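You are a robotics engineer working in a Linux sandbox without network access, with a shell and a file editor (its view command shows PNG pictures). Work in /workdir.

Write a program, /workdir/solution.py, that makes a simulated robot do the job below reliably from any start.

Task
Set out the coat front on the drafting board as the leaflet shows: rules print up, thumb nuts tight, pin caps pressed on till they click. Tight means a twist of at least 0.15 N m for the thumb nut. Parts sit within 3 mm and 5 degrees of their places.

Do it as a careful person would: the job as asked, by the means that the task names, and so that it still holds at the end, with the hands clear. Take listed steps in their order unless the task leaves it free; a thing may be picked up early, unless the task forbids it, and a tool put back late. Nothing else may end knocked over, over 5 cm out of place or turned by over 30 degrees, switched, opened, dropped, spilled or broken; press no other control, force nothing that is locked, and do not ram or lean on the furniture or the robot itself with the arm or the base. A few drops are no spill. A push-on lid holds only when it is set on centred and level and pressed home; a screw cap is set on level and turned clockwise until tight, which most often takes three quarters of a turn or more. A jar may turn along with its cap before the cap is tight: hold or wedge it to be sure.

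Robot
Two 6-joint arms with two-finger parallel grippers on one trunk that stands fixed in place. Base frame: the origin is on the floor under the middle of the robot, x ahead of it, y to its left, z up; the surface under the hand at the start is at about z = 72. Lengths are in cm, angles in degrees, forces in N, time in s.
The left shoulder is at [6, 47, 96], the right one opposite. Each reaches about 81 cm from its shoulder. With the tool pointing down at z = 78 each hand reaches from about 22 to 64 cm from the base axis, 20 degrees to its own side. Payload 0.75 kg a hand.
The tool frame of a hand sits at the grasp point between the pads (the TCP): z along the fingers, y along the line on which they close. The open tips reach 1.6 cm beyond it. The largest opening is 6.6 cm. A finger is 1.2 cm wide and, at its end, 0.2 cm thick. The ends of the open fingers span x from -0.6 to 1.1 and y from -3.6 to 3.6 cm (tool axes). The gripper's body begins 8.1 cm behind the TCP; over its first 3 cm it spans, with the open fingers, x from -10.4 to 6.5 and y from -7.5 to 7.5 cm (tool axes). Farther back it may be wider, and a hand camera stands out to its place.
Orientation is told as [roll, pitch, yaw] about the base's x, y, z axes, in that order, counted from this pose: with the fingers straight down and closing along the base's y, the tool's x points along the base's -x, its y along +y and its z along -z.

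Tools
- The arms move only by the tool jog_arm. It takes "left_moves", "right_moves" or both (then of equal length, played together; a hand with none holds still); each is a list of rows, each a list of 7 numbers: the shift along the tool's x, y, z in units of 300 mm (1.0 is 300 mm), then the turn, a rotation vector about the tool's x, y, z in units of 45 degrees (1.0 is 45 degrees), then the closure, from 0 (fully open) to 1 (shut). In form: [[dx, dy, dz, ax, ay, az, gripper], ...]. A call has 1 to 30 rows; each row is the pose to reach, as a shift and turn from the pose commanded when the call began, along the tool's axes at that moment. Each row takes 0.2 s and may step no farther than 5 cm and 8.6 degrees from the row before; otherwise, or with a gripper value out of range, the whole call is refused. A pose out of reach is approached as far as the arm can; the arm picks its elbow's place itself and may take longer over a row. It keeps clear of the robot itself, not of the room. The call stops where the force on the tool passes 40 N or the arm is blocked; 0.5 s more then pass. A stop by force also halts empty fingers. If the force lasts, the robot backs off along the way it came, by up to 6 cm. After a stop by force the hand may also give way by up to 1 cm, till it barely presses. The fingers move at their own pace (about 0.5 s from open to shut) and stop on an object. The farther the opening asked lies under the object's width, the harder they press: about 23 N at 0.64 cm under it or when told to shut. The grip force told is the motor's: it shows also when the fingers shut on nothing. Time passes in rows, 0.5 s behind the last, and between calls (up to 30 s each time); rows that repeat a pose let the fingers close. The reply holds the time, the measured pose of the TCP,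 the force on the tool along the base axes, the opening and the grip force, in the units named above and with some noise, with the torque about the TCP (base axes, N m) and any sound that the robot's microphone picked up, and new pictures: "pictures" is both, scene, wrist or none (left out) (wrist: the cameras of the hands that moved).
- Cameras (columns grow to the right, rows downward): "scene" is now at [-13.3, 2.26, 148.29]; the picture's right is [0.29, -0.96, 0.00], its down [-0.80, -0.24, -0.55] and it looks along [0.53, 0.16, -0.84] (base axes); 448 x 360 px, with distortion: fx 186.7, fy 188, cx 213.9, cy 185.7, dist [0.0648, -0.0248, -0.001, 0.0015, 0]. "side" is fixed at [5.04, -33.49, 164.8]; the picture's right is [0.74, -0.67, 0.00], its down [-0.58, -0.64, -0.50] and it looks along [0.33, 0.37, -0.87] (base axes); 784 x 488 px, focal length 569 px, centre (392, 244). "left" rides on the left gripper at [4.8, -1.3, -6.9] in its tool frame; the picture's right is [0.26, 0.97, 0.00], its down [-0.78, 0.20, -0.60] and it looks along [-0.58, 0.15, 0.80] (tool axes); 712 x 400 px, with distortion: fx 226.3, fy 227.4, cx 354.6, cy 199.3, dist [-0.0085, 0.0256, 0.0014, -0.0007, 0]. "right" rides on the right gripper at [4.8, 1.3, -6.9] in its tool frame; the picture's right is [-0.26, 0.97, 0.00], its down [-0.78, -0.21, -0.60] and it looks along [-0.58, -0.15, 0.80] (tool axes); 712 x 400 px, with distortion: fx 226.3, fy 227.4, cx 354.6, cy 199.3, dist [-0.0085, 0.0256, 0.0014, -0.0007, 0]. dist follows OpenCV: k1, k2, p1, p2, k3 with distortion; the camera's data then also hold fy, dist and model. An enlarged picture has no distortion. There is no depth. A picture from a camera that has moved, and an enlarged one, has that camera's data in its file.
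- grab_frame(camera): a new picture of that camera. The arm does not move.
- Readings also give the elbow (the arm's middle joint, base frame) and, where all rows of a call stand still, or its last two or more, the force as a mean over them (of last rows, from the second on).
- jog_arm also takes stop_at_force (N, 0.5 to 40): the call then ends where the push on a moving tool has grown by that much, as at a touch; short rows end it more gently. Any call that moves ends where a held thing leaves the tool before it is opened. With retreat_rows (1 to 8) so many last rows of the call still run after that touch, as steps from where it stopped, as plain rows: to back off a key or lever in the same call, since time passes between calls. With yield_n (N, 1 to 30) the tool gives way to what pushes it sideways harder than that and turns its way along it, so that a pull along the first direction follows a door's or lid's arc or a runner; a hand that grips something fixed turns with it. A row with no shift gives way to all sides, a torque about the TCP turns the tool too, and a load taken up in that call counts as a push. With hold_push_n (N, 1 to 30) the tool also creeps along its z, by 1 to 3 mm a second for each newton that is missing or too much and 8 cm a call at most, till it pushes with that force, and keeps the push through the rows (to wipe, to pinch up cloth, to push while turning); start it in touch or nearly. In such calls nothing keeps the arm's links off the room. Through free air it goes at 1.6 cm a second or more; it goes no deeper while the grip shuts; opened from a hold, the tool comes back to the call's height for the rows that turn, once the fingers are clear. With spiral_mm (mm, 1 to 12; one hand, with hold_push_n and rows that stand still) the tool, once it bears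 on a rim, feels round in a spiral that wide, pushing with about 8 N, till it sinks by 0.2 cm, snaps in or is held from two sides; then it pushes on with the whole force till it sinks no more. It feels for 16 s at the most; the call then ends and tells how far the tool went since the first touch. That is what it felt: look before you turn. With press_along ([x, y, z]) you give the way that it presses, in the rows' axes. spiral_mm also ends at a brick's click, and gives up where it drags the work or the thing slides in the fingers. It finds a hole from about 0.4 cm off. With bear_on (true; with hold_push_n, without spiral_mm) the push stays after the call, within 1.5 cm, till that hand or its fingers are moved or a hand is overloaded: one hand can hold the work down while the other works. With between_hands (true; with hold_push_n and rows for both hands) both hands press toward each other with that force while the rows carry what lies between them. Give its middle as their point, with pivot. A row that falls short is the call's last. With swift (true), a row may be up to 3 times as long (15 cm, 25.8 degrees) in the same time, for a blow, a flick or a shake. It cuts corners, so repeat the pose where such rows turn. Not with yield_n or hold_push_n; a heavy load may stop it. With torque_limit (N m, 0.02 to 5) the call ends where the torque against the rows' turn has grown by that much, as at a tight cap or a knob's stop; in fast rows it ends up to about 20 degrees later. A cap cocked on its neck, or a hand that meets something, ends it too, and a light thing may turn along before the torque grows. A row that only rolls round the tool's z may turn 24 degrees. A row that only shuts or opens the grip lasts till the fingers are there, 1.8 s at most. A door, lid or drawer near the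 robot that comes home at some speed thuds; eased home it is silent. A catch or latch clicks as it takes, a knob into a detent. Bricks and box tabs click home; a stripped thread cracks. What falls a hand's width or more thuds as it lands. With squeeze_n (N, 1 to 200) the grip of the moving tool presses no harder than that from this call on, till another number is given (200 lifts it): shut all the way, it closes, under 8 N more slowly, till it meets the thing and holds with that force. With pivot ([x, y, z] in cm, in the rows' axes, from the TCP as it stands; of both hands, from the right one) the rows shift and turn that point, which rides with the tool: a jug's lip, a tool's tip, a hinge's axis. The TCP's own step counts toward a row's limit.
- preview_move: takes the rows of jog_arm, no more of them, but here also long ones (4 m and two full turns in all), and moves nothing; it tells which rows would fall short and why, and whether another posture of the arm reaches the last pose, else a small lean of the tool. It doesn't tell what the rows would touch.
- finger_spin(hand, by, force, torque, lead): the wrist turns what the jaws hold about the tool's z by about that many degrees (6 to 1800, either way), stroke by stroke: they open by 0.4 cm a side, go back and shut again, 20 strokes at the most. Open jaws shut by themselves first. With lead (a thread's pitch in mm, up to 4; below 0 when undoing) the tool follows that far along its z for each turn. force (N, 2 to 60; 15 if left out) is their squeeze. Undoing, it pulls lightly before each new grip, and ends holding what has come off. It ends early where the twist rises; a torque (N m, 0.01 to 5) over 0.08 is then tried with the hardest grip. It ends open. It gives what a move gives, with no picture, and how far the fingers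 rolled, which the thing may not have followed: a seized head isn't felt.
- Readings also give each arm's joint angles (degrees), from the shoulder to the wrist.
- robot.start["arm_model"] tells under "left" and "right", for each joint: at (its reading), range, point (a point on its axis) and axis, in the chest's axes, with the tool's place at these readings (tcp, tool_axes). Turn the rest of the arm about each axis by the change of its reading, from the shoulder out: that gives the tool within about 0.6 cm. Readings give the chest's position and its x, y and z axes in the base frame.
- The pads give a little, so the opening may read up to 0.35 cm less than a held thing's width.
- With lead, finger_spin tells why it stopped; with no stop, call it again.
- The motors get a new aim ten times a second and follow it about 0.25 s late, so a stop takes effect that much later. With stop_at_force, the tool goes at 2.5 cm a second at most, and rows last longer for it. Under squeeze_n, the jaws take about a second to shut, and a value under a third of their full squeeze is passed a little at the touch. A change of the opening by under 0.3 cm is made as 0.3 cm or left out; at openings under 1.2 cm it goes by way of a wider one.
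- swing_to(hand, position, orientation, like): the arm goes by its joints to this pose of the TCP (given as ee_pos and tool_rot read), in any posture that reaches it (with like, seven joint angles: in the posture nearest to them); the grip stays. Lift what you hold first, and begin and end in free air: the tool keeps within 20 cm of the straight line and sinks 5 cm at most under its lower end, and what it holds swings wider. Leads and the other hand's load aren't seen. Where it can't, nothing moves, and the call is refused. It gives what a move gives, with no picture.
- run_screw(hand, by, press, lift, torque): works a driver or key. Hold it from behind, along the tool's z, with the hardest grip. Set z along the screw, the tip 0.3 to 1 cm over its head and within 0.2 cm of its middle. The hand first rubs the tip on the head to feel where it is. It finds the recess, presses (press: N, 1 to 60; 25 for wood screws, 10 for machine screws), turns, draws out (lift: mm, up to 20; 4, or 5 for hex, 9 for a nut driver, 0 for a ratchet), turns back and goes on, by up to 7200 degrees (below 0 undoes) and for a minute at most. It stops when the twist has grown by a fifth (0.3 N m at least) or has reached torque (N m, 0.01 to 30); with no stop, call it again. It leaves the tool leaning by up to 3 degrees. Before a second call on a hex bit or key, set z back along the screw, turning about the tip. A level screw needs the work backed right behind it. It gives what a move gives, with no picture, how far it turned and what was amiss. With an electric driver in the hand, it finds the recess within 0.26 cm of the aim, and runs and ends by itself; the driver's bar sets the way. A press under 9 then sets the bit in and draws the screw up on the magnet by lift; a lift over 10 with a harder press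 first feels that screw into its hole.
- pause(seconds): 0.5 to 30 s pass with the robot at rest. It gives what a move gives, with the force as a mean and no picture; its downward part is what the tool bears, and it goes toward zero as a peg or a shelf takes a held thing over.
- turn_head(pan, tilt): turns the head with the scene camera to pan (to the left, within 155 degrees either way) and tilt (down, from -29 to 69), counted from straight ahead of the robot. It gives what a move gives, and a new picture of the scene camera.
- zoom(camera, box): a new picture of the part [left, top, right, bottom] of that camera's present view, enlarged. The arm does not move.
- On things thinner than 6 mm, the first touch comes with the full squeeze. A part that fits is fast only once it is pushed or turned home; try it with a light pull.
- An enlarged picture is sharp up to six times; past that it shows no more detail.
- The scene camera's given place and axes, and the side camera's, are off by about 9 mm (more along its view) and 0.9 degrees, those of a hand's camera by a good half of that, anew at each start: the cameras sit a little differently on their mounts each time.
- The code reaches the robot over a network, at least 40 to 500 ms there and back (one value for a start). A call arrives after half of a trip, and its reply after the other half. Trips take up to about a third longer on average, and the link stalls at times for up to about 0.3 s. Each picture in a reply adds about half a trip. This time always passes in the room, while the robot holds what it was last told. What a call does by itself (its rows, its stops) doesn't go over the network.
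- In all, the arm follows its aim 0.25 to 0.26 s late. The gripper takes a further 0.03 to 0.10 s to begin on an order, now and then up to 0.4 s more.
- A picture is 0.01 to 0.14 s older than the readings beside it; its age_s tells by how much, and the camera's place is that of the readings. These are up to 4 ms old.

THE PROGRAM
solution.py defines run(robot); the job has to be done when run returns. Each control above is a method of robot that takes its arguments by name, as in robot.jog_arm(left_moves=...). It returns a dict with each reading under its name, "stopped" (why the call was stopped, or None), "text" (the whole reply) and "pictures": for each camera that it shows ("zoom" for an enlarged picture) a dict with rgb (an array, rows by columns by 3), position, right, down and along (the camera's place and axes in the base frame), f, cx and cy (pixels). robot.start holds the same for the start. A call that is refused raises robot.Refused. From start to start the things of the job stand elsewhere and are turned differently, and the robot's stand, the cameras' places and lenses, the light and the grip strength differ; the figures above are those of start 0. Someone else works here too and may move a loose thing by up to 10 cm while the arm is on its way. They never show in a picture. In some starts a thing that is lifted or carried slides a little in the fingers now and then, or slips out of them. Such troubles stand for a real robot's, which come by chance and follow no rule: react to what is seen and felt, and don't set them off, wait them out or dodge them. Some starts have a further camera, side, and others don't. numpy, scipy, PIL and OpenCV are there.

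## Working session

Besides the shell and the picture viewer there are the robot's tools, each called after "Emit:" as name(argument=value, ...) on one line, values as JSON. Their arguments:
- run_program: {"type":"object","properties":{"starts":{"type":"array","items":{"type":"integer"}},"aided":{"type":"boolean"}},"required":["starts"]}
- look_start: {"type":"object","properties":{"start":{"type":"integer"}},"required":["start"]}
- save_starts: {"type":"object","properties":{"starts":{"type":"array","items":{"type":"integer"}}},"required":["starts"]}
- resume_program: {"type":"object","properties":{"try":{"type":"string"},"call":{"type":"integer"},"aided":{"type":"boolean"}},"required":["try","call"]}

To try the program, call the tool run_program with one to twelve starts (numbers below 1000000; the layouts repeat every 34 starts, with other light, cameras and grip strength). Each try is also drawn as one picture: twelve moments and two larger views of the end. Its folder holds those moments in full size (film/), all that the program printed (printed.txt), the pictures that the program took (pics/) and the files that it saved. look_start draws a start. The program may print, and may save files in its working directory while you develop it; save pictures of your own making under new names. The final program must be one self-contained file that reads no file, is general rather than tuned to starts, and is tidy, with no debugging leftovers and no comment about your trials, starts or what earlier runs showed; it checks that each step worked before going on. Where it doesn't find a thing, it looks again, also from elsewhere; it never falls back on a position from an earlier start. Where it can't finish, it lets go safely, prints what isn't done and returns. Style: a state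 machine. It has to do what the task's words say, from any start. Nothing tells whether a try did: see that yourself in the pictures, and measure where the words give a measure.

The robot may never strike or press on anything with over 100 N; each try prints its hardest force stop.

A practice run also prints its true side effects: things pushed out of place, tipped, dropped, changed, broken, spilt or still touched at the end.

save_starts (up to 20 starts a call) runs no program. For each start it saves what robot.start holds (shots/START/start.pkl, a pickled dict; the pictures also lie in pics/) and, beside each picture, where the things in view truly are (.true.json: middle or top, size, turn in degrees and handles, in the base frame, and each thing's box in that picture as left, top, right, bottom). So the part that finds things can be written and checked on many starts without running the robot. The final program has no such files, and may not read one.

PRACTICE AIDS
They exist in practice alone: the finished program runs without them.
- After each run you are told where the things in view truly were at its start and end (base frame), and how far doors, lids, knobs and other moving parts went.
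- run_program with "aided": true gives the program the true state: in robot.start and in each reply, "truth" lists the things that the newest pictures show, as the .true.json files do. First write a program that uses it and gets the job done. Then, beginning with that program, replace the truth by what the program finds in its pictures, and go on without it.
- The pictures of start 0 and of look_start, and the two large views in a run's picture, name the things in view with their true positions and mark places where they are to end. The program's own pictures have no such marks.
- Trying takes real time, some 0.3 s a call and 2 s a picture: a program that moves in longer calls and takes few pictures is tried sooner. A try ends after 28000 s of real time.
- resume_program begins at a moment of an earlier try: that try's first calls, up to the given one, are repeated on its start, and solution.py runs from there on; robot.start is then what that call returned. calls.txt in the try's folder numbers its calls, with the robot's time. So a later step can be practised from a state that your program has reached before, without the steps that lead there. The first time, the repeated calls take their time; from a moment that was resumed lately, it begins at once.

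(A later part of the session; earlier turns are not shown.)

```bash
cd /workdir && cat src/80_job.py
```

```text
# ----------------------------------------------------------------------------
# The two hands at work: getting about, finding parts, and fitting them
# ----------------------------------------------------------------------------

class Hands:
    """One arm works at a time, the other waits out of the way."""

    def __init__(self, robot, board):
        self.board = board
        self.arms = [Arm(robot, name, board) for name in ('left', 'right')]
        self.arm = None

    def rest_pose(self, arm):
        return pose(tool_down(0), (30, 50 * arm.side, 100))

    def park(self):
        if self.arm:
            self.travel(self.arm, self.rest_pose(self.arm))
            self.arm.swing(self.arm.told)
        self.arm = None

    def travel(self, arm, goal, **options):
        """Takes a hand up, across and down to a pose, no higher than it has to go."""
        if arm is not self.arm:
            self.park()
            self.arm = arm
            arm.wait()
        terrain, points = Terrain(self.board, without=arm.load), [finger_points(arm.opening, PLAY), BODY]
        if arm.load:
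            points.append(apply(inv(arm.hold), arm.load.shape.hull))
        path = np.array([arm.calibration.modelled(q) for q in [arm.q] + arm.route(arm.q, arm.calibration.joints(goal), 1.5)])
        level = (path[:, 2, 3] + 1.2 - terrain.gap(terrain.unknown, carry(path, np.vstack(points)))).max()
        arm.move(*[raised(T, level - T[2, 3]) for T in (arm.tool, goal) if T[2, 3] < level - 0.3], goal, **options)

    def view_of(self, point, distance, lengthwise=None):
        """A look down at a point, with the picture's long side along the heading lengthwise; None if out of reach."""
        yaw, tilt = grid(np.arange(0, 360, 15), np.arange(-30, 51, 10)).T * DEG
        R = tool_down(yaw, tilt)

        def candidates(arm):
            sight = R @ [-0.3, 0.08 * arm.side, 0.95]
            cost = 6 * (1 + sight[:, 2]) + (0 if lengthwise is None else 4 * np.cos(yaw - lengthwise) ** 2)
            T = poses(R, point - R @ arm.mount[:3, 3] - distance * sight)
            return T, cost + 0.15 * np.abs(arm.calibration.postures(T)[0][:, 5] - arm.q[5])

        arm, T = easiest(self.arms, Terrain(self.board), candidates, finger_points(FULL_OPENING), self.arm)
        if arm is None:
            return None
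        if arm.closure and arm is self.arm:
            arm.move(raised(arm.tool, 2.5))
        arm.set_opening(FULL_OPENING)
        self.travel(arm, T, dwell=1, pictures='wrist')
        return arm.look()

    def examine(self, view, shape, fit):
        """A round part's fit made sure of in an enlarged picture, in whichever attitude suits it best."""
        middle = shape.middle_of(fit.T)
        close = self.arm.enlarge(view, middle, 2.4)
        best = shape.fit(close, fit.T, shape.doubt(fit.T, 0.3, 0.8, 3), (14, 7, 4, 2))
        if best.merit < 0.85 or best.T[2, 2] < 0.95:
            best = max([best, *shape.attitudes(close, middle, (18, 9, 4, 2), 0.5)], key=lambda each: each.merit + 0.05 * each.T[2, 2])
        log(keep(close, 'examine', best), shape.name, 'examine %.2f -> %.2f' % (fit.merit, best.merit), middle, 'lean %.0f' % (np.arccos(np.clip(best.T[2, 2], -1, 1)) / DEG))  #D
        return best

    def scan(self, view, point, shapes):
        """Adds the parts that a view shows around a point to the known things."""
        things = self.board.things
        for shape in shapes:
            ground = (BOARD_Z + 0.3 if self.board.under(point) else TABLE_Z + 0.8) + 0.7 * isinstance(shape, Plate)
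            for fit in shape.detect(view, np.r_[point[:2], ground], 20):
                known = [thing for thing in things if thing.covers(shape.middle_of(fit.T), 0.7)
                         and (thing.shape is shape or fit.merit < 0.8 or isinstance(shape, Plate))]
                rivals = [thing for thing in known if thing.shape is shape and not thing.place and thing.quality < SURE]
                if fit.merit < 0.28 or fit.in_sight < 0.6 or (len(known) > len(rivals) and (fit.merit < 0.8 or any(t.shape is shape for t in known))):
                    continue
                if isinstance(shape, Round):
                    fit = self.examine(view, shape, fit)
                quality = fit.merit * min(1.0, fit.in_sight + 0.15)
                log('  scan', shape.name, '%.2f %.2f' % (fit.merit, fit.in_sight), shape.middle_of(fit.T))  #D
                if quality > max([0.55] + [thing.quality for thing in rivals]):
                    things[:] = [thing for thing in things if thing not in rivals] + [Thing(shape, at_rest(shape, fit.T), quality)]

    def refit(self, view, shape, T, prior, reaches=(8, 4, 2)):
        """The pose of a part near T; that of a round one from an enlarged picture."""
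        fit = shape.best_fit(view, T, prior, 8, reaches)
        if isinstance(shape, Round) and fit.merit > 0.15:
            view = self.arm.enlarge(view, shape.middle_of(fit.T), shape.height / 2 + 0.9)
            moved = view.tool @ inv(self.arm.tool)
            fit = max(shape.fit(view, moved @ start, prior, reaches, moved @ T) for start, reaches in ((fit.T, (10, 5, 3, 2)), (T, (24, 12, 6, 3, 2))))
            fit.T = inv(moved) @ fit.T
        log(keep(view, 'refit', fit), shape.name, 'refit %.2f %.2f' % (fit.merit, fit.in_sight), tw(twist_between(T, fit.T)))  #D
        return fit

    def check_hold(self):
        """Finds how the part sits in the fingers, between which it can only slide and swivel; False if it isn't seen."""
        arm, shape = self.arm, self.arm.load.shape
        view = arm.look()
        T = arm.held
        lever = twists_about(apply(view.tool, [PAD, 0, TIP - 0.3]), view.tool[:3, :3], T[:3, 3])
        spread = lever @ np.diag([0.3, 0.12, 0.25, 1.2 * DEG, 4 * DEG, 1.2 * DEG]) ** 2 @ lever.T
        if isinstance(shape, Round):
            spread[3:, 3:] += np.outer(T[:3, 2], T[:3, 2]) * (12 * DEG) ** 2
        fit = self.refit(view, shape, T, np.linalg.inv(spread))
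        log('   board', view.board_fit.seen, view.board_fit.agreeing, tw(twist_between(self.board.T, view.board_fit.T)))  #D
        if fit.merit > 0.4:
            arm.hold = inv(fit.T) @ view.tool
        return fit.merit > 0.4

    def lower(self, target, heights, free_above):
        """Takes the held part down through heights above target, keeping it in line, until it is held up."""
        arm, bias = self.arm, np.zeros(6)
        for height in heights:
            goal = raised(target, height)
            free = height > free_above
            for attempt in range(10 if free else 2):
                arm.move(nudged(goal, bias) @ arm.hold, pace=1.0, touching=not free)
                miss = apply(arm.held, arm.load.shape.holes) - apply(goal, arm.load.shape.holes)
                off, lag = np.linalg.norm(miss[:, :2], axis=1).max(), (arm.tool[2, 3] - (goal @ arm.hold)[2, 3])
                log('    z %.2f' % height, miss.mean(0) * 10, 'off %.2f' % (off * 10), arm.force, arm.reply.get('heard') or '')  #D
                if (off < 0.06 + 0.007 * attempt and abs(lag) < 0.15) if free else (off < 0.13 or lag > 0.3):
                    break
                if not free:
                    bias = np.clip(bias + 0.5 * twist_between(arm.held, goal) * [1, 1, 0, 0, 0, 1], -0.3, 0.3)
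            if not free and lag > 0.42:
                break
        arm.move(raised(nudged(target, bias) @ arm.hold, arm.tool[2, 3] - (target @ arm.hold)[2, 3] - 0.1), pace=1.0, touching=True, pictures='wrist')

    def let_go(self):
        arm = self.arm
        arm.load.T, width, arm.load = arm.held, arm.load.shape.width, None
        arm.grip(width + PLAY)
        arm.move(raised(arm.tool, 2.5), pace=2.0, touching=True)


# ----------------------------------------------------------------------------
# The job as a state machine: each state does one step, checks it, and names the next state
# ----------------------------------------------------------------------------

State = Enum('State', 'PREPARE CHOOSE SEARCH LOCATE PICK CARRY SET_DOWN INSERT TIGHTEN PRESS CHECK RECOVER FINISH END')
SURE = 0.68  # the quality of a fit from which on a part counts as found
PATIENCE = 9  # failures at one place before giving up


class Job:
    def __init__(self, robot):
        self.robot, self.things = robot, []
        self.board = Board(self.things)
        self.hands = Hands(robot, self.board)
        self.places, self.place, self.thing, self.move = [], None, None, None
        self.misses, self.lost_at = [], None
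        self.state = State.PREPARE

    @property
    def arm(self):
        return self.hands.arm

    def run(self):
        while self.state is not State.END:
            trace_state(self)  #D
            try:
                self.state = getattr(self, self.state.name.lower())()
            except (Mishap, self.robot.Refused) as trouble:
                log('!! MISHAP', trouble)  #D
                self.state = State.END if self.state is State.FINISH else self.failed(State.RECOVER)

    def failed(self, state):
        """Counts a failure and goes on with state, unless there have been too many."""
        log('!! FAILED in', self.state.name, self.place and self.place.shape.name)  #D
        if self.place is None:
            return State.FINISH
        self.place.failures += 1
        return state if self.place.failures < PATIENCE else State.FINISH

    def prepare(self):
        for arm in self.hands.arms:
            arm.swing(self.hands.rest_pose(arm))
        if not find_board(self.robot, self.board):
            return State.FINISH
        self.places = leaflet(self.board)
        self.place = self.places[0]
        for arm in self.hands.arms:
            if not calibrate(arm):
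                return State.FINISH
            arm.move(raised(arm.tool, 8), self.hands.rest_pose(arm))
        return State.SEARCH

    def loose(self, shape):
        return [thing for thing in self.things if thing.shape is shape and not thing.place]

    def missing(self):
        lacking = Counter(place.shape for place in self.places)
        lacking.subtract(thing.shape for thing in self.things if thing.quality >= SURE)
        return [shape for shape, count in lacking.items() if count > 0]

    def lookouts(self):
        """Points to look at, from how far, and along which heading: first where a part was lost, then all over."""
        x, y = self.board.T[:2, 3]
        first = [(x, y + step, 23, 0.0) for step in (25, 37, -25, -37, -49, 48)]
        closer = [(x + dx, y + dy, 19, None) for dx, dy in grid([-13, 0, 13], np.arange(-54, 55, 12))]
        if self.lost_at is None:
            return first + sorted(closer, key=lambda spot: abs(spot[1] - y + 36))
        around = [(*self.lost_at[:2], 20, lengthwise) for lengthwise in (0.0, np.pi / 2)]
        return around + sorted(first + closer, key=lambda spot: np.linalg.norm(self.lost_at[:2] - spot[:2]))

    def search(self):
        for x, y, distance, lengthwise in self.lookouts():
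            if not self.missing():
                break
            point = np.array([x, y, BOARD_Z])
            view = self.hands.view_of(point, distance, lengthwise)
            if view:
                log(keep(view, 'search'), 'search', point, [shape.name for shape in self.missing()])  #D
                self.hands.scan(view, point, self.missing())
        return State.CHOOSE if self.loose(self.place.shape) else State.FINISH

    def lose(self, thing):
        self.things.remove(thing)
        self.lost_at = thing.middle

    def choose(self):
        waiting = [place for place in self.places if not place.thing]
        if not waiting:
            return State.FINISH
        if waiting[0] is not self.place:
            self.place, self.misses = waiting[0], []
        loose = self.loose(self.place.shape)
        if not loose or (self.lost_at is not None and self.missing()):
            return State.SEARCH
        self.lost_at = None
        self.thing = min(loose, key=lambda thing: np.linalg.norm(thing.middle - self.place.T[:3, 3]) + 50 * (thing.quality < SURE))
        return State.LOCATE

    def locate(self):
        thing, shape = self.thing, self.thing.shape
        plate = isinstance(shape, Plate)
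        view = self.hands.view_of(thing.middle, 18 if plate else 15, heading(thing.T[:2, 0]) if plate else None)
        if view:
            fit = shape.best_fit(view, thing.T, shape.doubt(thing.T, 0.5, 0.7, 3), 8, (10, 5, 3, 2))
            if not plate:
                fit = self.hands.examine(view, shape, fit)
            elif shape.straight:
                fit = shape.slid(view, fit)
            log(keep(view, 'locate', fit), shape.name, 'locate %.2f %.2f' % (fit.merit, fit.in_sight), fit.T[:3, 3], tw(twist_between(thing.T, fit.T)))  #D
            if fit.merit < 0.55:
                self.lose(thing)
                return self.failed(State.SEARCH)
            thing.T, thing.quality = at_rest(shape, fit.T), 1.0
        self.move = plan(self.hands.arms, self.board, thing, self.place, self.misses)
        if self.move: log('plan', self.move.arm.name, 'final' if self.move.final else 'transfer', self.move.target[:3, 3], 'tilts', [round(np.arccos(-(T @ self.move.hold)[2, 2]) / DEG) for T in (self.move.source, self.move.target)], 'hold', self.move.hold[:3, 3], 'sweep', round(self.move.sweep / DEG), np.array(plan.note))  #D
        return State.PICK if self.move else State.FINISH

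    def pick(self):
        thing, shape, (arm, source, hold, *_) = self.thing, self.thing.shape, self.move
        arm.set_opening(shape.width + PLAY + 0.6)
        for attempt in range(3):
            grasp = source @ hold
            back = UP - grasp[:3, 2]
            self.hands.travel(arm, shifted(grasp, 3.2 * back / np.linalg.norm(back)), dwell=1, pictures='wrist')
            prior = shape.doubt(thing.T, 0.35, 0.25, 2 if abs(thing.T[2, 2]) > 0.99 else 5)
            fit = self.hands.refit(arm.look(), shape, thing.T, prior, (12, 6, 3, 2))
            if fit.merit < 0.45:
                self.misses.append(grasp)
                return self.failed(State.LOCATE)
            moved = np.linalg.norm(shape.middle_of(fit.T) - thing.middle)
            thing.T = at_rest(shape, fit.T)
            source = spun(thing.T, source) if isinstance(shape, Round) else thing.T
            if moved < 0.6:
                break
        grasp = source @ hold
        arm.set_opening(shape.width + PLAY)
        arm.move(raised(grasp, 0.5), pace=1.5)
        arm.settle(raised(grasp, 0.5), 0.12, 1.0, 4)
        for attempt in range(3):
            arm.move(grasp, pace=1.0, touching=True)
            if np.linalg.norm(arm.tool[:3, 3] - grasp[:3, 3]) < 0.14:
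                break
        log('  down', tw(twist_between(grasp, arm.tool)), arm.force)  #D
        if arm.tool[2, 3] > grasp[2, 3] + 0.2:
            arm.move(arm.tool, touching=True)
        arm.grip(0)
        log('  shut', tw(twist_between(grasp, arm.tool)), arm.force, arm.opening)  #D
        if abs(arm.opening - shape.width + 0.15) < 0.3:
            arm.load, arm.hold = thing, inv(thing.T) @ grasp
            arm.move(raised(arm.tool, 2.5), pace=1.5, touching=True)
            self.move = self.move._replace(source=source)
            return State.CARRY
        self.misses.append(grasp)
        arm.grip(shape.width + PLAY)
        arm.move(raised(arm.tool, 3), pace=2.0, touching=True)
        return self.failed(State.LOCATE)

    def target(self):
        """Where the held part is to go; a round one is turned so that the hand comes there as planned."""
        move = self.move
        return spun(move.target, move.target @ move.hold @ inv(self.arm.hold)) if isinstance(self.thing.shape, Round) else move.target

    def put_back(self):
        self.misses.append(self.move.source @ self.move.hold)
        self.move = self.move._replace(target=self.move.source, final=False)
        return self.failed(State.CARRY)

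    def carry(self):
        height = self.place.entry + 1.0 if self.move.final else 1.5
        self.hands.travel(self.arm, raised(self.target(), height) @ self.arm.hold, dwell=1, pictures='wrist')
        seen = self.hands.check_hold()
        if not self.move.final:
            return State.SET_DOWN
        return State.INSERT if seen else self.put_back()

    def set_down(self):
        self.hands.lower(self.target(), [0.4, 0.1, -0.15], 0.3)
        self.hands.let_go()
        self.thing.T = self.target()
        return State.LOCATE

    def insert(self):
        arm, place, shape = self.arm, self.place, self.thing.shape
        for attempt in range(4):
            arm.settle(raised(self.target(), place.entry + 0.35) @ arm.hold, 0.15, 0.7, 2)
            arm.wait(pictures='wrist')
            self.hands.check_hold()
            self.hands.lower(self.target(), np.r_[place.entry + 0.2, np.arange(place.entry - 0.1, -0.4, -0.3)], place.entry + 0.1)
            seen = self.hands.check_hold()
            miss = apply(arm.held, shape.holes) - apply(self.target(), shape.holes)
            off, height = np.linalg.norm(miss[:, :2], axis=1).max(), miss[:, 2].max()
            log('  INSERT', shape.name, attempt, seen, 'off %.2f height %.2f of %.2f' % (off, height, place.last_entry), miss[:, 2])  #D
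            if seen and (off < 0.13 and height < place.entry - 0.08 if shape is NUT else off < 0.3 and height < place.last_entry - 0.45):
                break
            arm.move(raised(arm.tool, place.entry + 0.6 - miss[:, 2].min()), pace=1.0, touching=True)
        else:
            return self.put_back()
        if shape is NUT:
            return State.TIGHTEN
        self.hands.let_go()
        return State.PRESS if shape is CAP else State.CHECK

    def tighten(self):
        arm, sweep = self.arm, self.move.sweep
        start, hold = self.target(), arm.hold
        angles = np.linspace(0, -sweep, int(sweep / (7.5 * DEG)) + 2)
        total = 0
        for stroke in range(60):
            height = arm.held[2, 3] - start[2, 3]
            for part in np.array_split(angles[1:], int(np.ceil(sweep / (61 * DEG)))):
                arm.follow([arm.calibration.joints(raised(start, height - 0.15 * (stroke == 0)) @ flat(0, 0, 0, angle) @ hold) for angle in part], touching=True)
                log('  turn', stroke, round(total - part[-1] / DEG), tw(twist_between(start @ flat(0, 0, 0, part[-1]), arm.held)), arm.force, arm.reply[arm.name + '_ft_torque'], arm.opening, 'lead5 %.2f' % ((arm.command - arm.q)[5] / DEG), arm.reply.get('heard') or '')  #D
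            total += sweep / DEG
            height = arm.held[2, 3] - start[2, 3]
            arm.load = None
            arm.grip(NUT.width + PLAY)
            if total > 2600:
                break
            arm.follow([arm.calibration.joints(raised(start, height) @ flat(0, 0, 0, angle) @ hold) for angle in angles[-2::-1]])
            arm.settle(raised(start, max(0, 0.55 - total / 3600)) @ hold, 0.12, 1.0, 3)
            arm.grip(0)
        arm.move(raised(arm.tool, 2.5), pace=2.0, touching=True)
        return State.CHECK

    def press(self):
        top = apply(self.place.T, UP * (CAP.height + 0.1))
        self.thing.T = self.place.T
        yaw, tilt = grid(np.arange(0, 360, 10), np.arange(-30, 56, 5)).T * DEG
        R = tool_down(yaw, tilt)
        corners = np.c_[PAD + FINGER[-1, 1] * np.clip(tilt / (8 * DEG), -1, 1), 0 * tilt, TIP + 0 * tilt]
        T = poses(R, top - np.einsum('nij,nj->ni', R, corners))
        arm, T = easiest(self.hands.arms, Terrain(self.board, without=self.thing), lambda arm: (T, 0), finger_points(0), self.arm, shoulder_limit=67.5)
        if arm is None:
            return State.FINISH
        arm.set_opening(0)
        self.hands.travel(arm, raised(T, 1.0), dwell=1, pictures='wrist')
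        arm.look()
        arm.settle(raised(T, 0.4), 0.1, 1.0)
        arm.move(raised(T, -0.1), pace=1.0, touching=True)
        resting, arm.clicked = arm.command, False
        log('  press', arm.name, 'tilt %.0f' % (np.arccos(-T[2, 2]) / DEG), tw(twist_between(T, arm.tool)), arm.force)  #D
        for newtons in (10, 6, 4, 4, 3, 3, 3, 3):
            arm.push_down(top, newtons)
            log('   push', newtons, tw(twist_between(T, arm.tool)), arm.force, arm.clicked)  #D
            if arm.clicked or np.linalg.norm(arm.force) > 35:
                break
        arm.play([(arm.command + resting) / 2, resting])
        arm.move(raised(arm.tool, 2.0), pace=1.5, touching=True)
        return State.CHECK if arm.clicked else self.failed(State.PRESS)

    def check(self):
        place, shape = self.place, self.thing.shape
        self.thing.T = spun(place.T, self.thing.T) if isinstance(shape, Round) else self.move.target
        plate = isinstance(shape, Plate)
        view = self.hands.view_of(self.thing.middle, 17 if plate else 13, heading(place.T[:2, 0]) if plate else None)
        fit = self.hands.refit(view, shape, self.thing.T, shape.doubt(self.thing.T, 0.15, 0.3, 1.5))
        miss = apply(fit.T, shape.holes) - apply(self.thing.T, shape.holes)
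        log('CHECK', shape.name, '%.2f' % fit.merit, (miss * 10).ravel())  #D
        if fit.merit > 0.5 and np.abs(miss[:, :2]).max() < 0.25 and miss[:, 2].max() < 0.4:
            self.thing.place, place.thing = place, self.thing
            return State.CHOOSE
        self.lose(self.thing)
        return self.failed(State.SEARCH)

    def recover(self):
        arm = self.arm
        holding = arm.load and arm.opening > arm.load.shape.width - 1.0
        if not holding:
            if arm.load:
                arm.load.T = arm.held
                self.lose(arm.load)
            arm.load = None
            arm.grip(arm.opening + PLAY)
        arm.move(raised(arm.tool, 4), pace=2.0, touching=True)
        arm.swing(arm.told)
        return State.CARRY if holding else State.CHOOSE

    def finish(self):
        self.hands.park()
        undone = Counter(place.shape.name for place in self.places if not place.thing)
        if not self.places:
            print('Nothing is done: the drafting board was not found.')
        elif undone:
            print('Not done:', ', '.join(f'{count} x {name}' for name, count in undone.items()))
        else:
            print('The coat front is set out.')
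        return State.END


def run(robot):
    return debug_run(robot)  #D
    Job(robot).run()
```

```bash
cd /workdir && cat src/10_geometry.py src/20_view.py src/30_board.py
```

```text
from collections import Counter, namedtuple
from enum import Enum

import cv2
import numpy as np

cv2.setNumThreads(1)

# ----------------------------------------------------------------------------
# Rigid-body helpers (cm, radians; a twist is a shift and a turn in world axes)
# ----------------------------------------------------------------------------

DEG = np.pi / 180
UP = np.array([0.0, 0.0, 1.0])
DOWNWARD = np.diag([-1.0, 1.0, -1.0])


def pose(R=np.eye(3), p=(0, 0, 0)):
    T = np.eye(4)
    T[:3, :3], T[:3, 3] = R, p
    return T


def inv(T):
    return pose(T[:3, :3].T, -T[:3, :3].T @ T[:3, 3])


def apply(T, points):
    return np.asarray(points, float) @ T[:3, :3].T + T[:3, 3]


def turn(vector):
    return cv2.Rodrigues(np.array(vector, float))[0]


def rot(axis, angle):
    """Rotation about axis 0, 1 or 2, for one angle or an array of them."""
    R = np.zeros(np.shape(angle) + (3, 3))
    i, j = (axis + 1) % 3, (axis + 2) % 3
    R[..., axis, axis] = 1
    R[..., i, i] = R[..., j, j] = np.cos(angle)
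    R[..., j, i] = np.sin(angle)
    R[..., i, j] = -np.sin(angle)
    return R


def rotvec(R):
    sine = np.array([R[2, 1] - R[1, 2], R[0, 2] - R[2, 0], R[1, 0] - R[0, 1]]) / 2
    size, cosine = np.linalg.norm(sine), (np.trace(R) - 1) / 2
    if cosine < -0.9:
        return cv2.Rodrigues(np.ascontiguousarray(R))[0].ravel()
    return sine * np.arctan2(size, cosine) / max(size, 1e-12)


def nudged(T, twist):
    return pose(turn(twist[3:]) @ T[:3, :3], T[:3, 3] + twist[:3])


def twist_between(A, B):
    return np.r_[B[:3, 3] - A[:3, 3], rotvec(B[:3, :3] @ A[:3, :3].T)]


def shifted(T, shift):
    return pose(T[:3, :3], T[:3, 3] + shift)


def raised(T, height):
    return shifted(T, height * UP)


def flat(x, y, z, yaw=0.0):
    return pose(rot(2, yaw), (x, y, z))


def heading(vector):
    return np.arctan2(vector[1], vector[0])


def wrap(angle):
    return (angle + np.pi) % (2 * np.pi) - np.pi


def spun(T, like):
    """The pose T turned about its own z until it is nearest to the pose like."""
    M = T[:3, :3].T @ like[:3, :3]
    return T @ flat(0, 0, 0, np.arctan2(M[1, 0] - M[0, 1], M[0, 0] + M[1, 1]))


def poses(R, p):
    T = np.zeros(np.broadcast_shapes(R.shape[:-2], p.shape[:-1]) + (4, 4))
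    T[..., :3, :3], T[..., :3, 3], T[..., 3, 3] = R, p, 1
    return T


def carry(T, points):
    """The points under each of many poses."""
    return points @ np.swapaxes(T[..., :3, :3], -1, -2) + T[..., None, :3, 3]


def grid(*axes):
    return np.stack(np.meshgrid(*axes, indexing='ij'), -1).reshape(-1, len(axes))


def tool_down(yaw, tilt=0.0):
    """Fingers down, their tips swung out by tilt toward the heading yaw."""
    return rot(2, yaw) @ rot(1, -np.asarray(tilt)) @ DOWNWARD


def twists_about(centre, axes, point):
    """Twists at point (columns) for unit shifts along, and turns about, axes through centre."""
    J = np.zeros((6, 6))
    J[:3, :3] = J[3:, 3:] = axes
    J[:3, 3:] = np.cross(axes.T, point - centre).T
    return J


def stiffness(cm, degrees):
    """Information matrix of a pose that is known to within so many cm and degrees."""
    return np.diag(np.r_[np.ones(3) * cm, np.ones(3) * degrees * DEG] ** -2.0)


# ----------------------------------------------------------------------------
# Arm kinematics. Joints: azimuth, shoulder, elbow, forearm roll, wrist, hand roll
# ----------------------------------------------------------------------------

UPPER_ARM = np.array([5.955, 0.0, 30.0])
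FOREARM, HAND = 30.0, 19.97
FLANGE = np.array([[0.0, 0, 1], [0, 1, 0], [-1, 0, 0]])
TIP, PAD = 1.6, 0.33  # the middle of the fingertips, along the tool's z and x


def forward(shoulder, q):
    """The tool's pose, and a point on and the direction of each joint's axis."""
    base = rot(2, q[0])
    upper = base @ rot(1, q[1])
    fore = upper @ rot(1, q[2] - np.pi / 2) @ rot(0, q[3])
    hand = fore @ rot(1, q[4]) @ rot(0, q[5])
    elbow = shoulder + upper @ UPPER_ARM
    wrist = elbow + FOREARM * fore[:, 0]
    points = np.array([shoulder, shoulder, elbow, wrist, wrist, wrist])
    axes = np.array([UP, base[:, 1], base[:, 1], fore[:, 0], fore[:, 1], hand[:, 0]])
    return pose(hand @ FLANGE, wrist + HAND * hand[:, 0]), points, axes


def inverse(shoulder, T, bend=1.0):
    """Elbow-up joint angles, and the wrist's distance from the shoulder, for one pose or many."""
    d = T[..., :3, 3] - HAND * T[..., :3, 2] - shoulder
    span, upper = np.linalg.norm(d, axis=-1), np.linalg.norm(UPPER_ARM)
    offset = np.arctan2(UPPER_ARM[0], UPPER_ARM[2])
    fold = np.arccos(np.clip((span ** 2 - upper ** 2 - FOREARM ** 2) / (2 * upper * FOREARM), -1, 1))
    azimuth = np.arctan2(d[..., 1], d[..., 0])
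    pitch = (np.arctan2(np.hypot(d[..., 0], d[..., 1]), d[..., 2]) - offset
             - np.arctan2(FOREARM * np.sin(fold), upper + FOREARM * np.cos(fold)))
    fore = rot(2, azimuth) @ rot(1, pitch + fold + offset - np.pi / 2)
    W = np.swapaxes(fore, -1, -2) @ T[..., :3, :3] @ FLANGE.T
    return np.stack([azimuth, pitch, fold + offset,
                     np.arctan2(bend * W[..., 1, 0], -bend * W[..., 2, 0]),
                     bend * np.arccos(np.clip(W[..., 0, 0], -1, 1)),
                     np.arctan2(bend * W[..., 0, 1], bend * W[..., 0, 2])], -1), span


# Sections of a finger: tool z, half its width, and its inner and outer face beyond half the opening.
FINGER = np.array([[-8.1, 2.7, 0.9, 2.7], [-4.5, 2.8, 0.62, 2.6], [-2.0, 1.85, 0.36, 1.7],
                   [0.0, 1.1, 0.16, 0.8], [TIP, 0.58, 0.0, 0.25]])


def finger_section(z):
    return [np.interp(z, FINGER[:, 0], FINGER[:, k]) for k in (1, 2, 3)]


def finger_points(opening, play=0.0):
    """Points on the fingers, in the tool frame, as they open by play from the given opening."""
    sections = []
    for z in (TIP, 1.0, 0.3, -0.5, -1.4, -2.4, -3.4, -4.5):
        half, inner, outer = finger_section(z)
        faces = opening / 2 + np.array([inner, outer + play / 2])
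        sections.append(grid(PAD + half * np.linspace(-1, 1, 3 if z > 0 else 4), np.r_[faces, -faces], [z]))
    return np.vstack(sections)


# Points on the gripper's body, its camera, its cable bracket and the wrist.
BODY = np.vstack([grid([-3.3, 3.3], np.linspace(-7.5, 7.5, 7), [-8.1]), grid([5.0], [-2.5, 0, 2.5], [-6.8]),
                  grid([6.6], [-2.5, 0, 2.5], [-8.3]), grid([-10.8, -8], [-2.3, 0, 2.3], [-10, -14]),
                  grid([-3.5, 3.5], [-3.5, 3.5], [-12, -22])])


# ----------------------------------------------------------------------------
# Pictures, and fitting a model's edges to them
# ----------------------------------------------------------------------------

class View:
    """A picture with its camera's pose; for a hand camera also the hand's."""

    def __init__(self, picture):
        self.rgb = np.ascontiguousarray(picture['rgb'])
        self.focal = np.array([picture['f'], picture.get('fy', picture['f'])])
        self.centre = np.array([picture['cx'], picture['cy']]) - 0.5
        self.dist = np.array(picture.get('dist', np.zeros(5)), float)
        u, _, vt = np.linalg.svd(np.array([picture[k] for k in ('right', 'down', 'along')], float).T)
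        self.told = self.camera = pose(u @ vt, picture['position'])
        self.tool = self.opening = self.q = None
        self.log = np.log(self.rgb.astype(np.float32) + 12)

    def project(self, points):
        P = apply(inv(self.camera), points)
        depth = np.maximum(P[..., 2], 0.01)
        x, y, k = P[..., 0] / depth, P[..., 1] / depth, self.dist
        r = np.minimum(x * x + y * y, 4)
        gain = 1 + r * (k[0] + r * k[1])
        bend = (x * x + y * y) < 4
        return np.stack([x * gain + bend * (2 * k[2] * x * y + k[3] * (r + 2 * x * x)),
                         y * gain + bend * (k[2] * (r + 2 * y * y) + 2 * k[3] * x * y)], -1) * self.focal + self.centre

    def behind_fingers(self, points, margin):
        tool = inv(self.tool)
        start, eye = apply(tool, points), apply(tool, self.camera[:3, 3])
        depth = np.linspace(TIP, eye[2] + 0.3, 28)
        share = (depth - start[:, 2:]) / (eye[2] - start[:, 2:])
        x, y = (start[:, k:k + 1] + share * (eye[k] - start[:, k:k + 1]) for k in (0, 1))
        x, y = np.abs(x - PAD), np.abs(y) - self.opening / 2
        half, inner, outer = finger_section(depth)
        return ((share > 0) & (x < half + margin) & (y > inner - margin) & (y < outer + margin)).any(1)

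    def shows(self, points, margin=0.15):
        """Which points lie inside the picture, and not behind this hand's own fingers."""
        u = self.project(points)
        seen = ((u > 3) & (u < np.array(self.rgb.shape[1::-1]) - 4)).all(-1)
        if self.tool is not None and seen.any():
            seen[seen] = ~self.behind_fingers(np.asarray(points)[seen], margin)
        return seen

    def sample(self, image, pixels):
        pixels = np.clip(pixels, -9, 9999).astype(np.float32)
        return cv2.remap(image, pixels[..., 0], pixels[..., 1], cv2.INTER_LINEAR, borderMode=cv2.BORDER_REPLICATE)

    def plan(self, image, centre, half, scale):
        """The level square around centre seen from above (rows along x), and its points."""
        steps = np.arange(-round(half * scale), round(half * scale) + 1) / scale
        points = grid(steps, steps, [0]).reshape(len(steps), len(steps), 3) + centre
        return self.sample(image, self.project(points)), points


class Fit:
    """A pose fitted to a picture, with its information matrix and the share of edges that agree."""

    def __init__(self, T, information=np.zeros((6, 6)), kinds=np.zeros(0, int), agrees=np.zeros(0, bool)):
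        self.T, self.information, self.kinds, self.agrees = T, information, kinds, agrees
        self.seen, self.agreeing = len(agrees), int(agrees.sum())
        self.share = self.agreeing / max(self.seen, 1)
        self.merit = self.in_sight = 0.0

    def __lt__(self, other):
        return self.merit < other.merit


def fit_edges(view, model, T, prior, reaches, anchor=None):
    """Moves the pose T until the model's edges lie on the picture's.

    The model gives edge points with their direction and outward normal, and scores the
    profiles across them. prior ties the pose to anchor; reaches are search widths in pixels.
    """
    anchor = T if anchor is None else anchor
    for reach in reaches:
        points, along, outward, kinds = model.edges(view, T)
        if len(points) < 6:
            return Fit(T)
        world = apply(T, points)
        pixels = view.project(world)
        slope = np.stack([view.project(world + 1e-3 * e) - pixels for e in np.eye(3)], -1) * 1e3
        tangent = np.einsum('nij,nj->ni', slope, along @ T[:3, :3].T)
        tangent /= np.linalg.norm(tangent, axis=1, keepdims=True) + 1e-9
        normal = tangent[:, ::-1] * [-1, 1]
        scale = np.einsum('ni,nij,nj->n', normal, slope, outward @ T[:3, :3].T)
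        normal *= np.where(scale < 0, -1, 1)[:, None]
        offsets = np.arange(-reach - 6, reach + 6.1, 0.5)
        line = pixels[:, None] + normal[:, None] * offsets[:, None]
        profiles = sum(view.sample(model.image(view), line + side * tangent[:, None]) for side in (-1, 0, 1)) / 3
        score, strength = model.score(profiles, np.arange(12, len(offsets) - 12), kinds, np.abs(scale))
        before, at, after = score[:, :-2], score[:, 1:-1], score[:, 2:]
        peaks = np.where((at >= before) & (at > after), strength[:, 1:-1], 0)
        places = offsets[13:-13] + 0.25 * np.clip((after - before) / np.maximum(2 * at - before - after, 1e-6), -1, 1)
        gradient = np.einsum('ni,nij->nj', normal, slope)
        spread, rows = max(0.3 * reach, 0.8), np.arange(len(points))
        for _ in range(4):
            world = apply(T, points)
            now = ((view.project(world) - pixels) * normal).sum(1)
            votes = peaks * np.exp(-0.5 * ((places - now[:, None]) / spread) ** 2)
            best = votes.argmax(1)
            miss, vote = places[rows, best] - now, votes[rows, best]
            weight = vote / (vote + 0.15) / (spread ** 2 + miss ** 2)
            J = np.c_[gradient, np.cross(world - T[:3, 3], gradient)]
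            information = J.T @ (J * weight[:, None])
            T = nudged(T, np.linalg.solve(information + prior, J.T @ (weight * miss) + prior @ twist_between(T, anchor)))
    agrees = (vote > 0.1) & (np.abs(miss) < 1.0 + view.focal[0] / 2000)
    fit = Fit(T, information, kinds, agrees)
    fit.marks = (view.project(apply(T, points)), agrees)  #D
    return fit


def polyline(corners, step, closed=False):
    """Evenly spaced points along a plane polyline with their direction and right-hand normal."""
    corners = np.array(corners, float)
    pieces = []
    for a, b in zip(corners, np.roll(corners, -1, 0)[:None if closed else -1]):
        length = np.linalg.norm(b - a)
        count = max(1, round(length / step))
        d = (b - a) / length
        xy = a + (np.arange(count)[:, None] + 0.5) / count * (b - a)
        pieces.append(np.c_[xy, np.tile([0, d[0], d[1], 0, d[1], -d[0], 0], (count, 1))])
    return np.vstack(pieces)


def circle(centre, radius, count, start=0.0, sweep=2 * np.pi):
    angles = start + sweep * np.arange(count) / count
    return np.array(centre) + radius * np.c_[np.cos(angles), np.sin(angles)]


def rectangle(centre, length, width):
    return np.array(centre) + np.array([[1, 1], [-1, 1], [-1, -1], [1, -1]]) * [length / 2, width / 2]


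# ----------------------------------------------------------------------------
# The drafting board. Its frame: middle of the top face, x toward TOP, y toward the labels
# ----------------------------------------------------------------------------

TABLE_Z, BOARD_Z = 72.0, 74.0
BOARD_SIZE = (34.0, 24.0)
TOP, CHEST, WAIST, POCKET, SIDE, FRONT = 13.5, 2.1, -7.1, -12.5, 6.5, -6.5
PINS = {(TOP, SIDE): 2.3, (TOP, -0.4): 2.3, (TOP, FRONT): 1.8, (CHEST, SIDE): 2.3, (CHEST, FRONT): 1.8,
        (WAIST, SIDE): 1.8, (WAIST, FRONT): 2.3, (POCKET, SIDE): 1.8, (POCKET, FRONT): 1.8}
STUDS = [pin for pin in PINS if pin[0] in (TOP, POCKET) and pin[1] in (SIDE, FRONT)]
BUTTONHOLES = [(-2.5, -9.8), (-8.8, -9.8)]
PRINTED = ([[(x, -8.5), (x, 9.0)] for x in (TOP, CHEST, WAIST, POCKET)]
           + [[(-16.0, y), (15.5, y)] for y in (SIDE, FRONT)] + [[(WAIST, FRONT), (TOP, -0.4)]])
LABEL = ((WAIST, 10.4), 4.4, 1.8)


class Board:
    """The board's printed lines, its outline and the rules laid on it, as an edge model."""
    LINE, RIM, PATCH, RULE = range(4)

    def __init__(self, things):
        self.T, self.things = None, things
        groups = ([(polyline(line, 0.4), self.LINE) for line in PRINTED]
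                  + [(polyline(rectangle((0, 0), *BOARD_SIZE), 0.6, True), self.RIM)]
                  + [(polyline(rectangle(*LABEL), 0.4, True), self.PATCH)]
                  + [(polyline(circle(hole, 0.45, 10), 1, True), self.PATCH) for hole in BUTTONHOLES])
        samples = np.vstack([group for group, _ in groups])
        kinds = np.concatenate([np.full(len(group), kind) for group, kind in groups])
        free = np.linalg.norm(samples[:, None, :2] - np.array(list(PINS)), axis=2).min(1) > 0.9
        self.samples, self.kinds = samples[free], kinds[free]

    def corners(self):
        return apply(self.T, np.c_[rectangle((0, 0), *BOARD_SIZE), np.zeros(4)])

    def under(self, point, margin=0.0):
        return (np.abs(apply(inv(self.T), point)[:2]) < np.array(BOARD_SIZE) / 2 + margin).all()

    def image(self, view):
        return view.log

    def edges(self, view, T):
        hidden, groups = np.zeros(view.rgb.shape[:2], np.uint8), []

        def add(rows, kinds):
            u = view.project(apply(T, rows[:, :3])).astype(int)
            keep = cv2.dilate(hidden, np.ones((9, 9)))[u[:, 1], u[:, 0]] == 0
            groups.append((rows[keep], kinds[keep]))

        for k in np.argsort([-thing.T[2, 3] for thing in self.things]):
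            thing = self.things[k]
            local = inv(self.T) @ thing.T
            if thing.place and isinstance(thing.shape, Plate):
                points, along, outward, kinds = thing.shape.edges(view, T @ local)
                rows = np.c_[apply(local, points), along @ local[:3, :3].T, outward @ local[:3, :3].T]
                rows = rows[kinds == Plate.OUTLINE][::2]
                add(rows, np.full(len(rows), self.RULE + k))
            if self.under(thing.middle, thing.shape.radius + 3):
                thing.shape.paint(hidden, view, T @ local)
        seen = view.shows(apply(T, self.samples[:, :3]), 0.3)
        add(self.samples[seen], self.kinds[seen])
        rows, kinds = (np.concatenate(column) for column in zip(*groups))
        return rows[:, :3], rows[:, 3:6], rows[:, 6:], kinds

    def score(self, profiles, at, kinds, scale):
        rows, red = np.arange(len(profiles))[:, None], profiles[..., 0]
        smooth, total = cv2.blur(red, (3, 1)), np.cumsum(red, 1)
        wide = np.clip(np.round(0.16 * scale + 3), 3, 10).astype(int)[:, None]
        core = np.maximum(wide // 2 - 1, 1)
        middle = (total[rows, at + core] - total[rows, at - core - 1]) / (2 * core + 1)
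        left, right = smooth[rows, at - wide], smooth[rows, at + wide]
        line = (left + right) / 2 - middle - 0.3 * np.abs(left - right)
        level = np.exp(smooth)
        step = (level[:, at - 2] - level[:, at + 2]) / np.maximum(level[:, at - 6], level[:, at + 6])
        score = np.choose(kinds[:, None], [line, step, -step], mode='clip')
        strength = np.clip((score - 0.05) / 0.2, 0, 1)
        for kind in np.unique(kinds[kinds >= self.RULE]):
            own, shape = kinds == kind, self.things[kind - self.RULE].shape
            score[own], strength[own] = shape.score(profiles[own], at, np.full(own.sum(), shape.OUTLINE), scale[own])
        return score, strength

    def guesses(self, view, centre, half):
        """Poses of the board in the square around centre, by matching its drawing; best first."""
        scale = 3
        plan, points = view.plan(cv2.GaussianBlur(view.log[..., 0], (0, 0), 0.7), centre, half, scale)
        plan = np.clip(cv2.GaussianBlur(plan - cv2.medianBlur(plan, 5), (0, 0), 1), -0.1, 0.02)
        ink = self.samples[self.kinds == self.LINE, :2]
        found, size = [], 19 * scale
        for yaw in np.arange(0, 360, 3) * DEG:
            drawing = np.zeros((2 * size + 1, 2 * size + 1), np.float32)
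            spots = np.round(ink @ rot(2, yaw)[:2, :2].T * scale).astype(int) + size
            drawing[spots[:, 0], spots[:, 1]] = -1
            match = cv2.matchTemplate(plan, cv2.GaussianBlur(drawing, (0, 0), 1), cv2.TM_CCOEFF_NORMED)
            row, column = np.unravel_index(match.argmax(), match.shape)
            found.append((match.max(), flat(*points[row + size, column + size], yaw)))
        return [T for _, T in sorted(found, key=lambda entry: -entry[0])]
```

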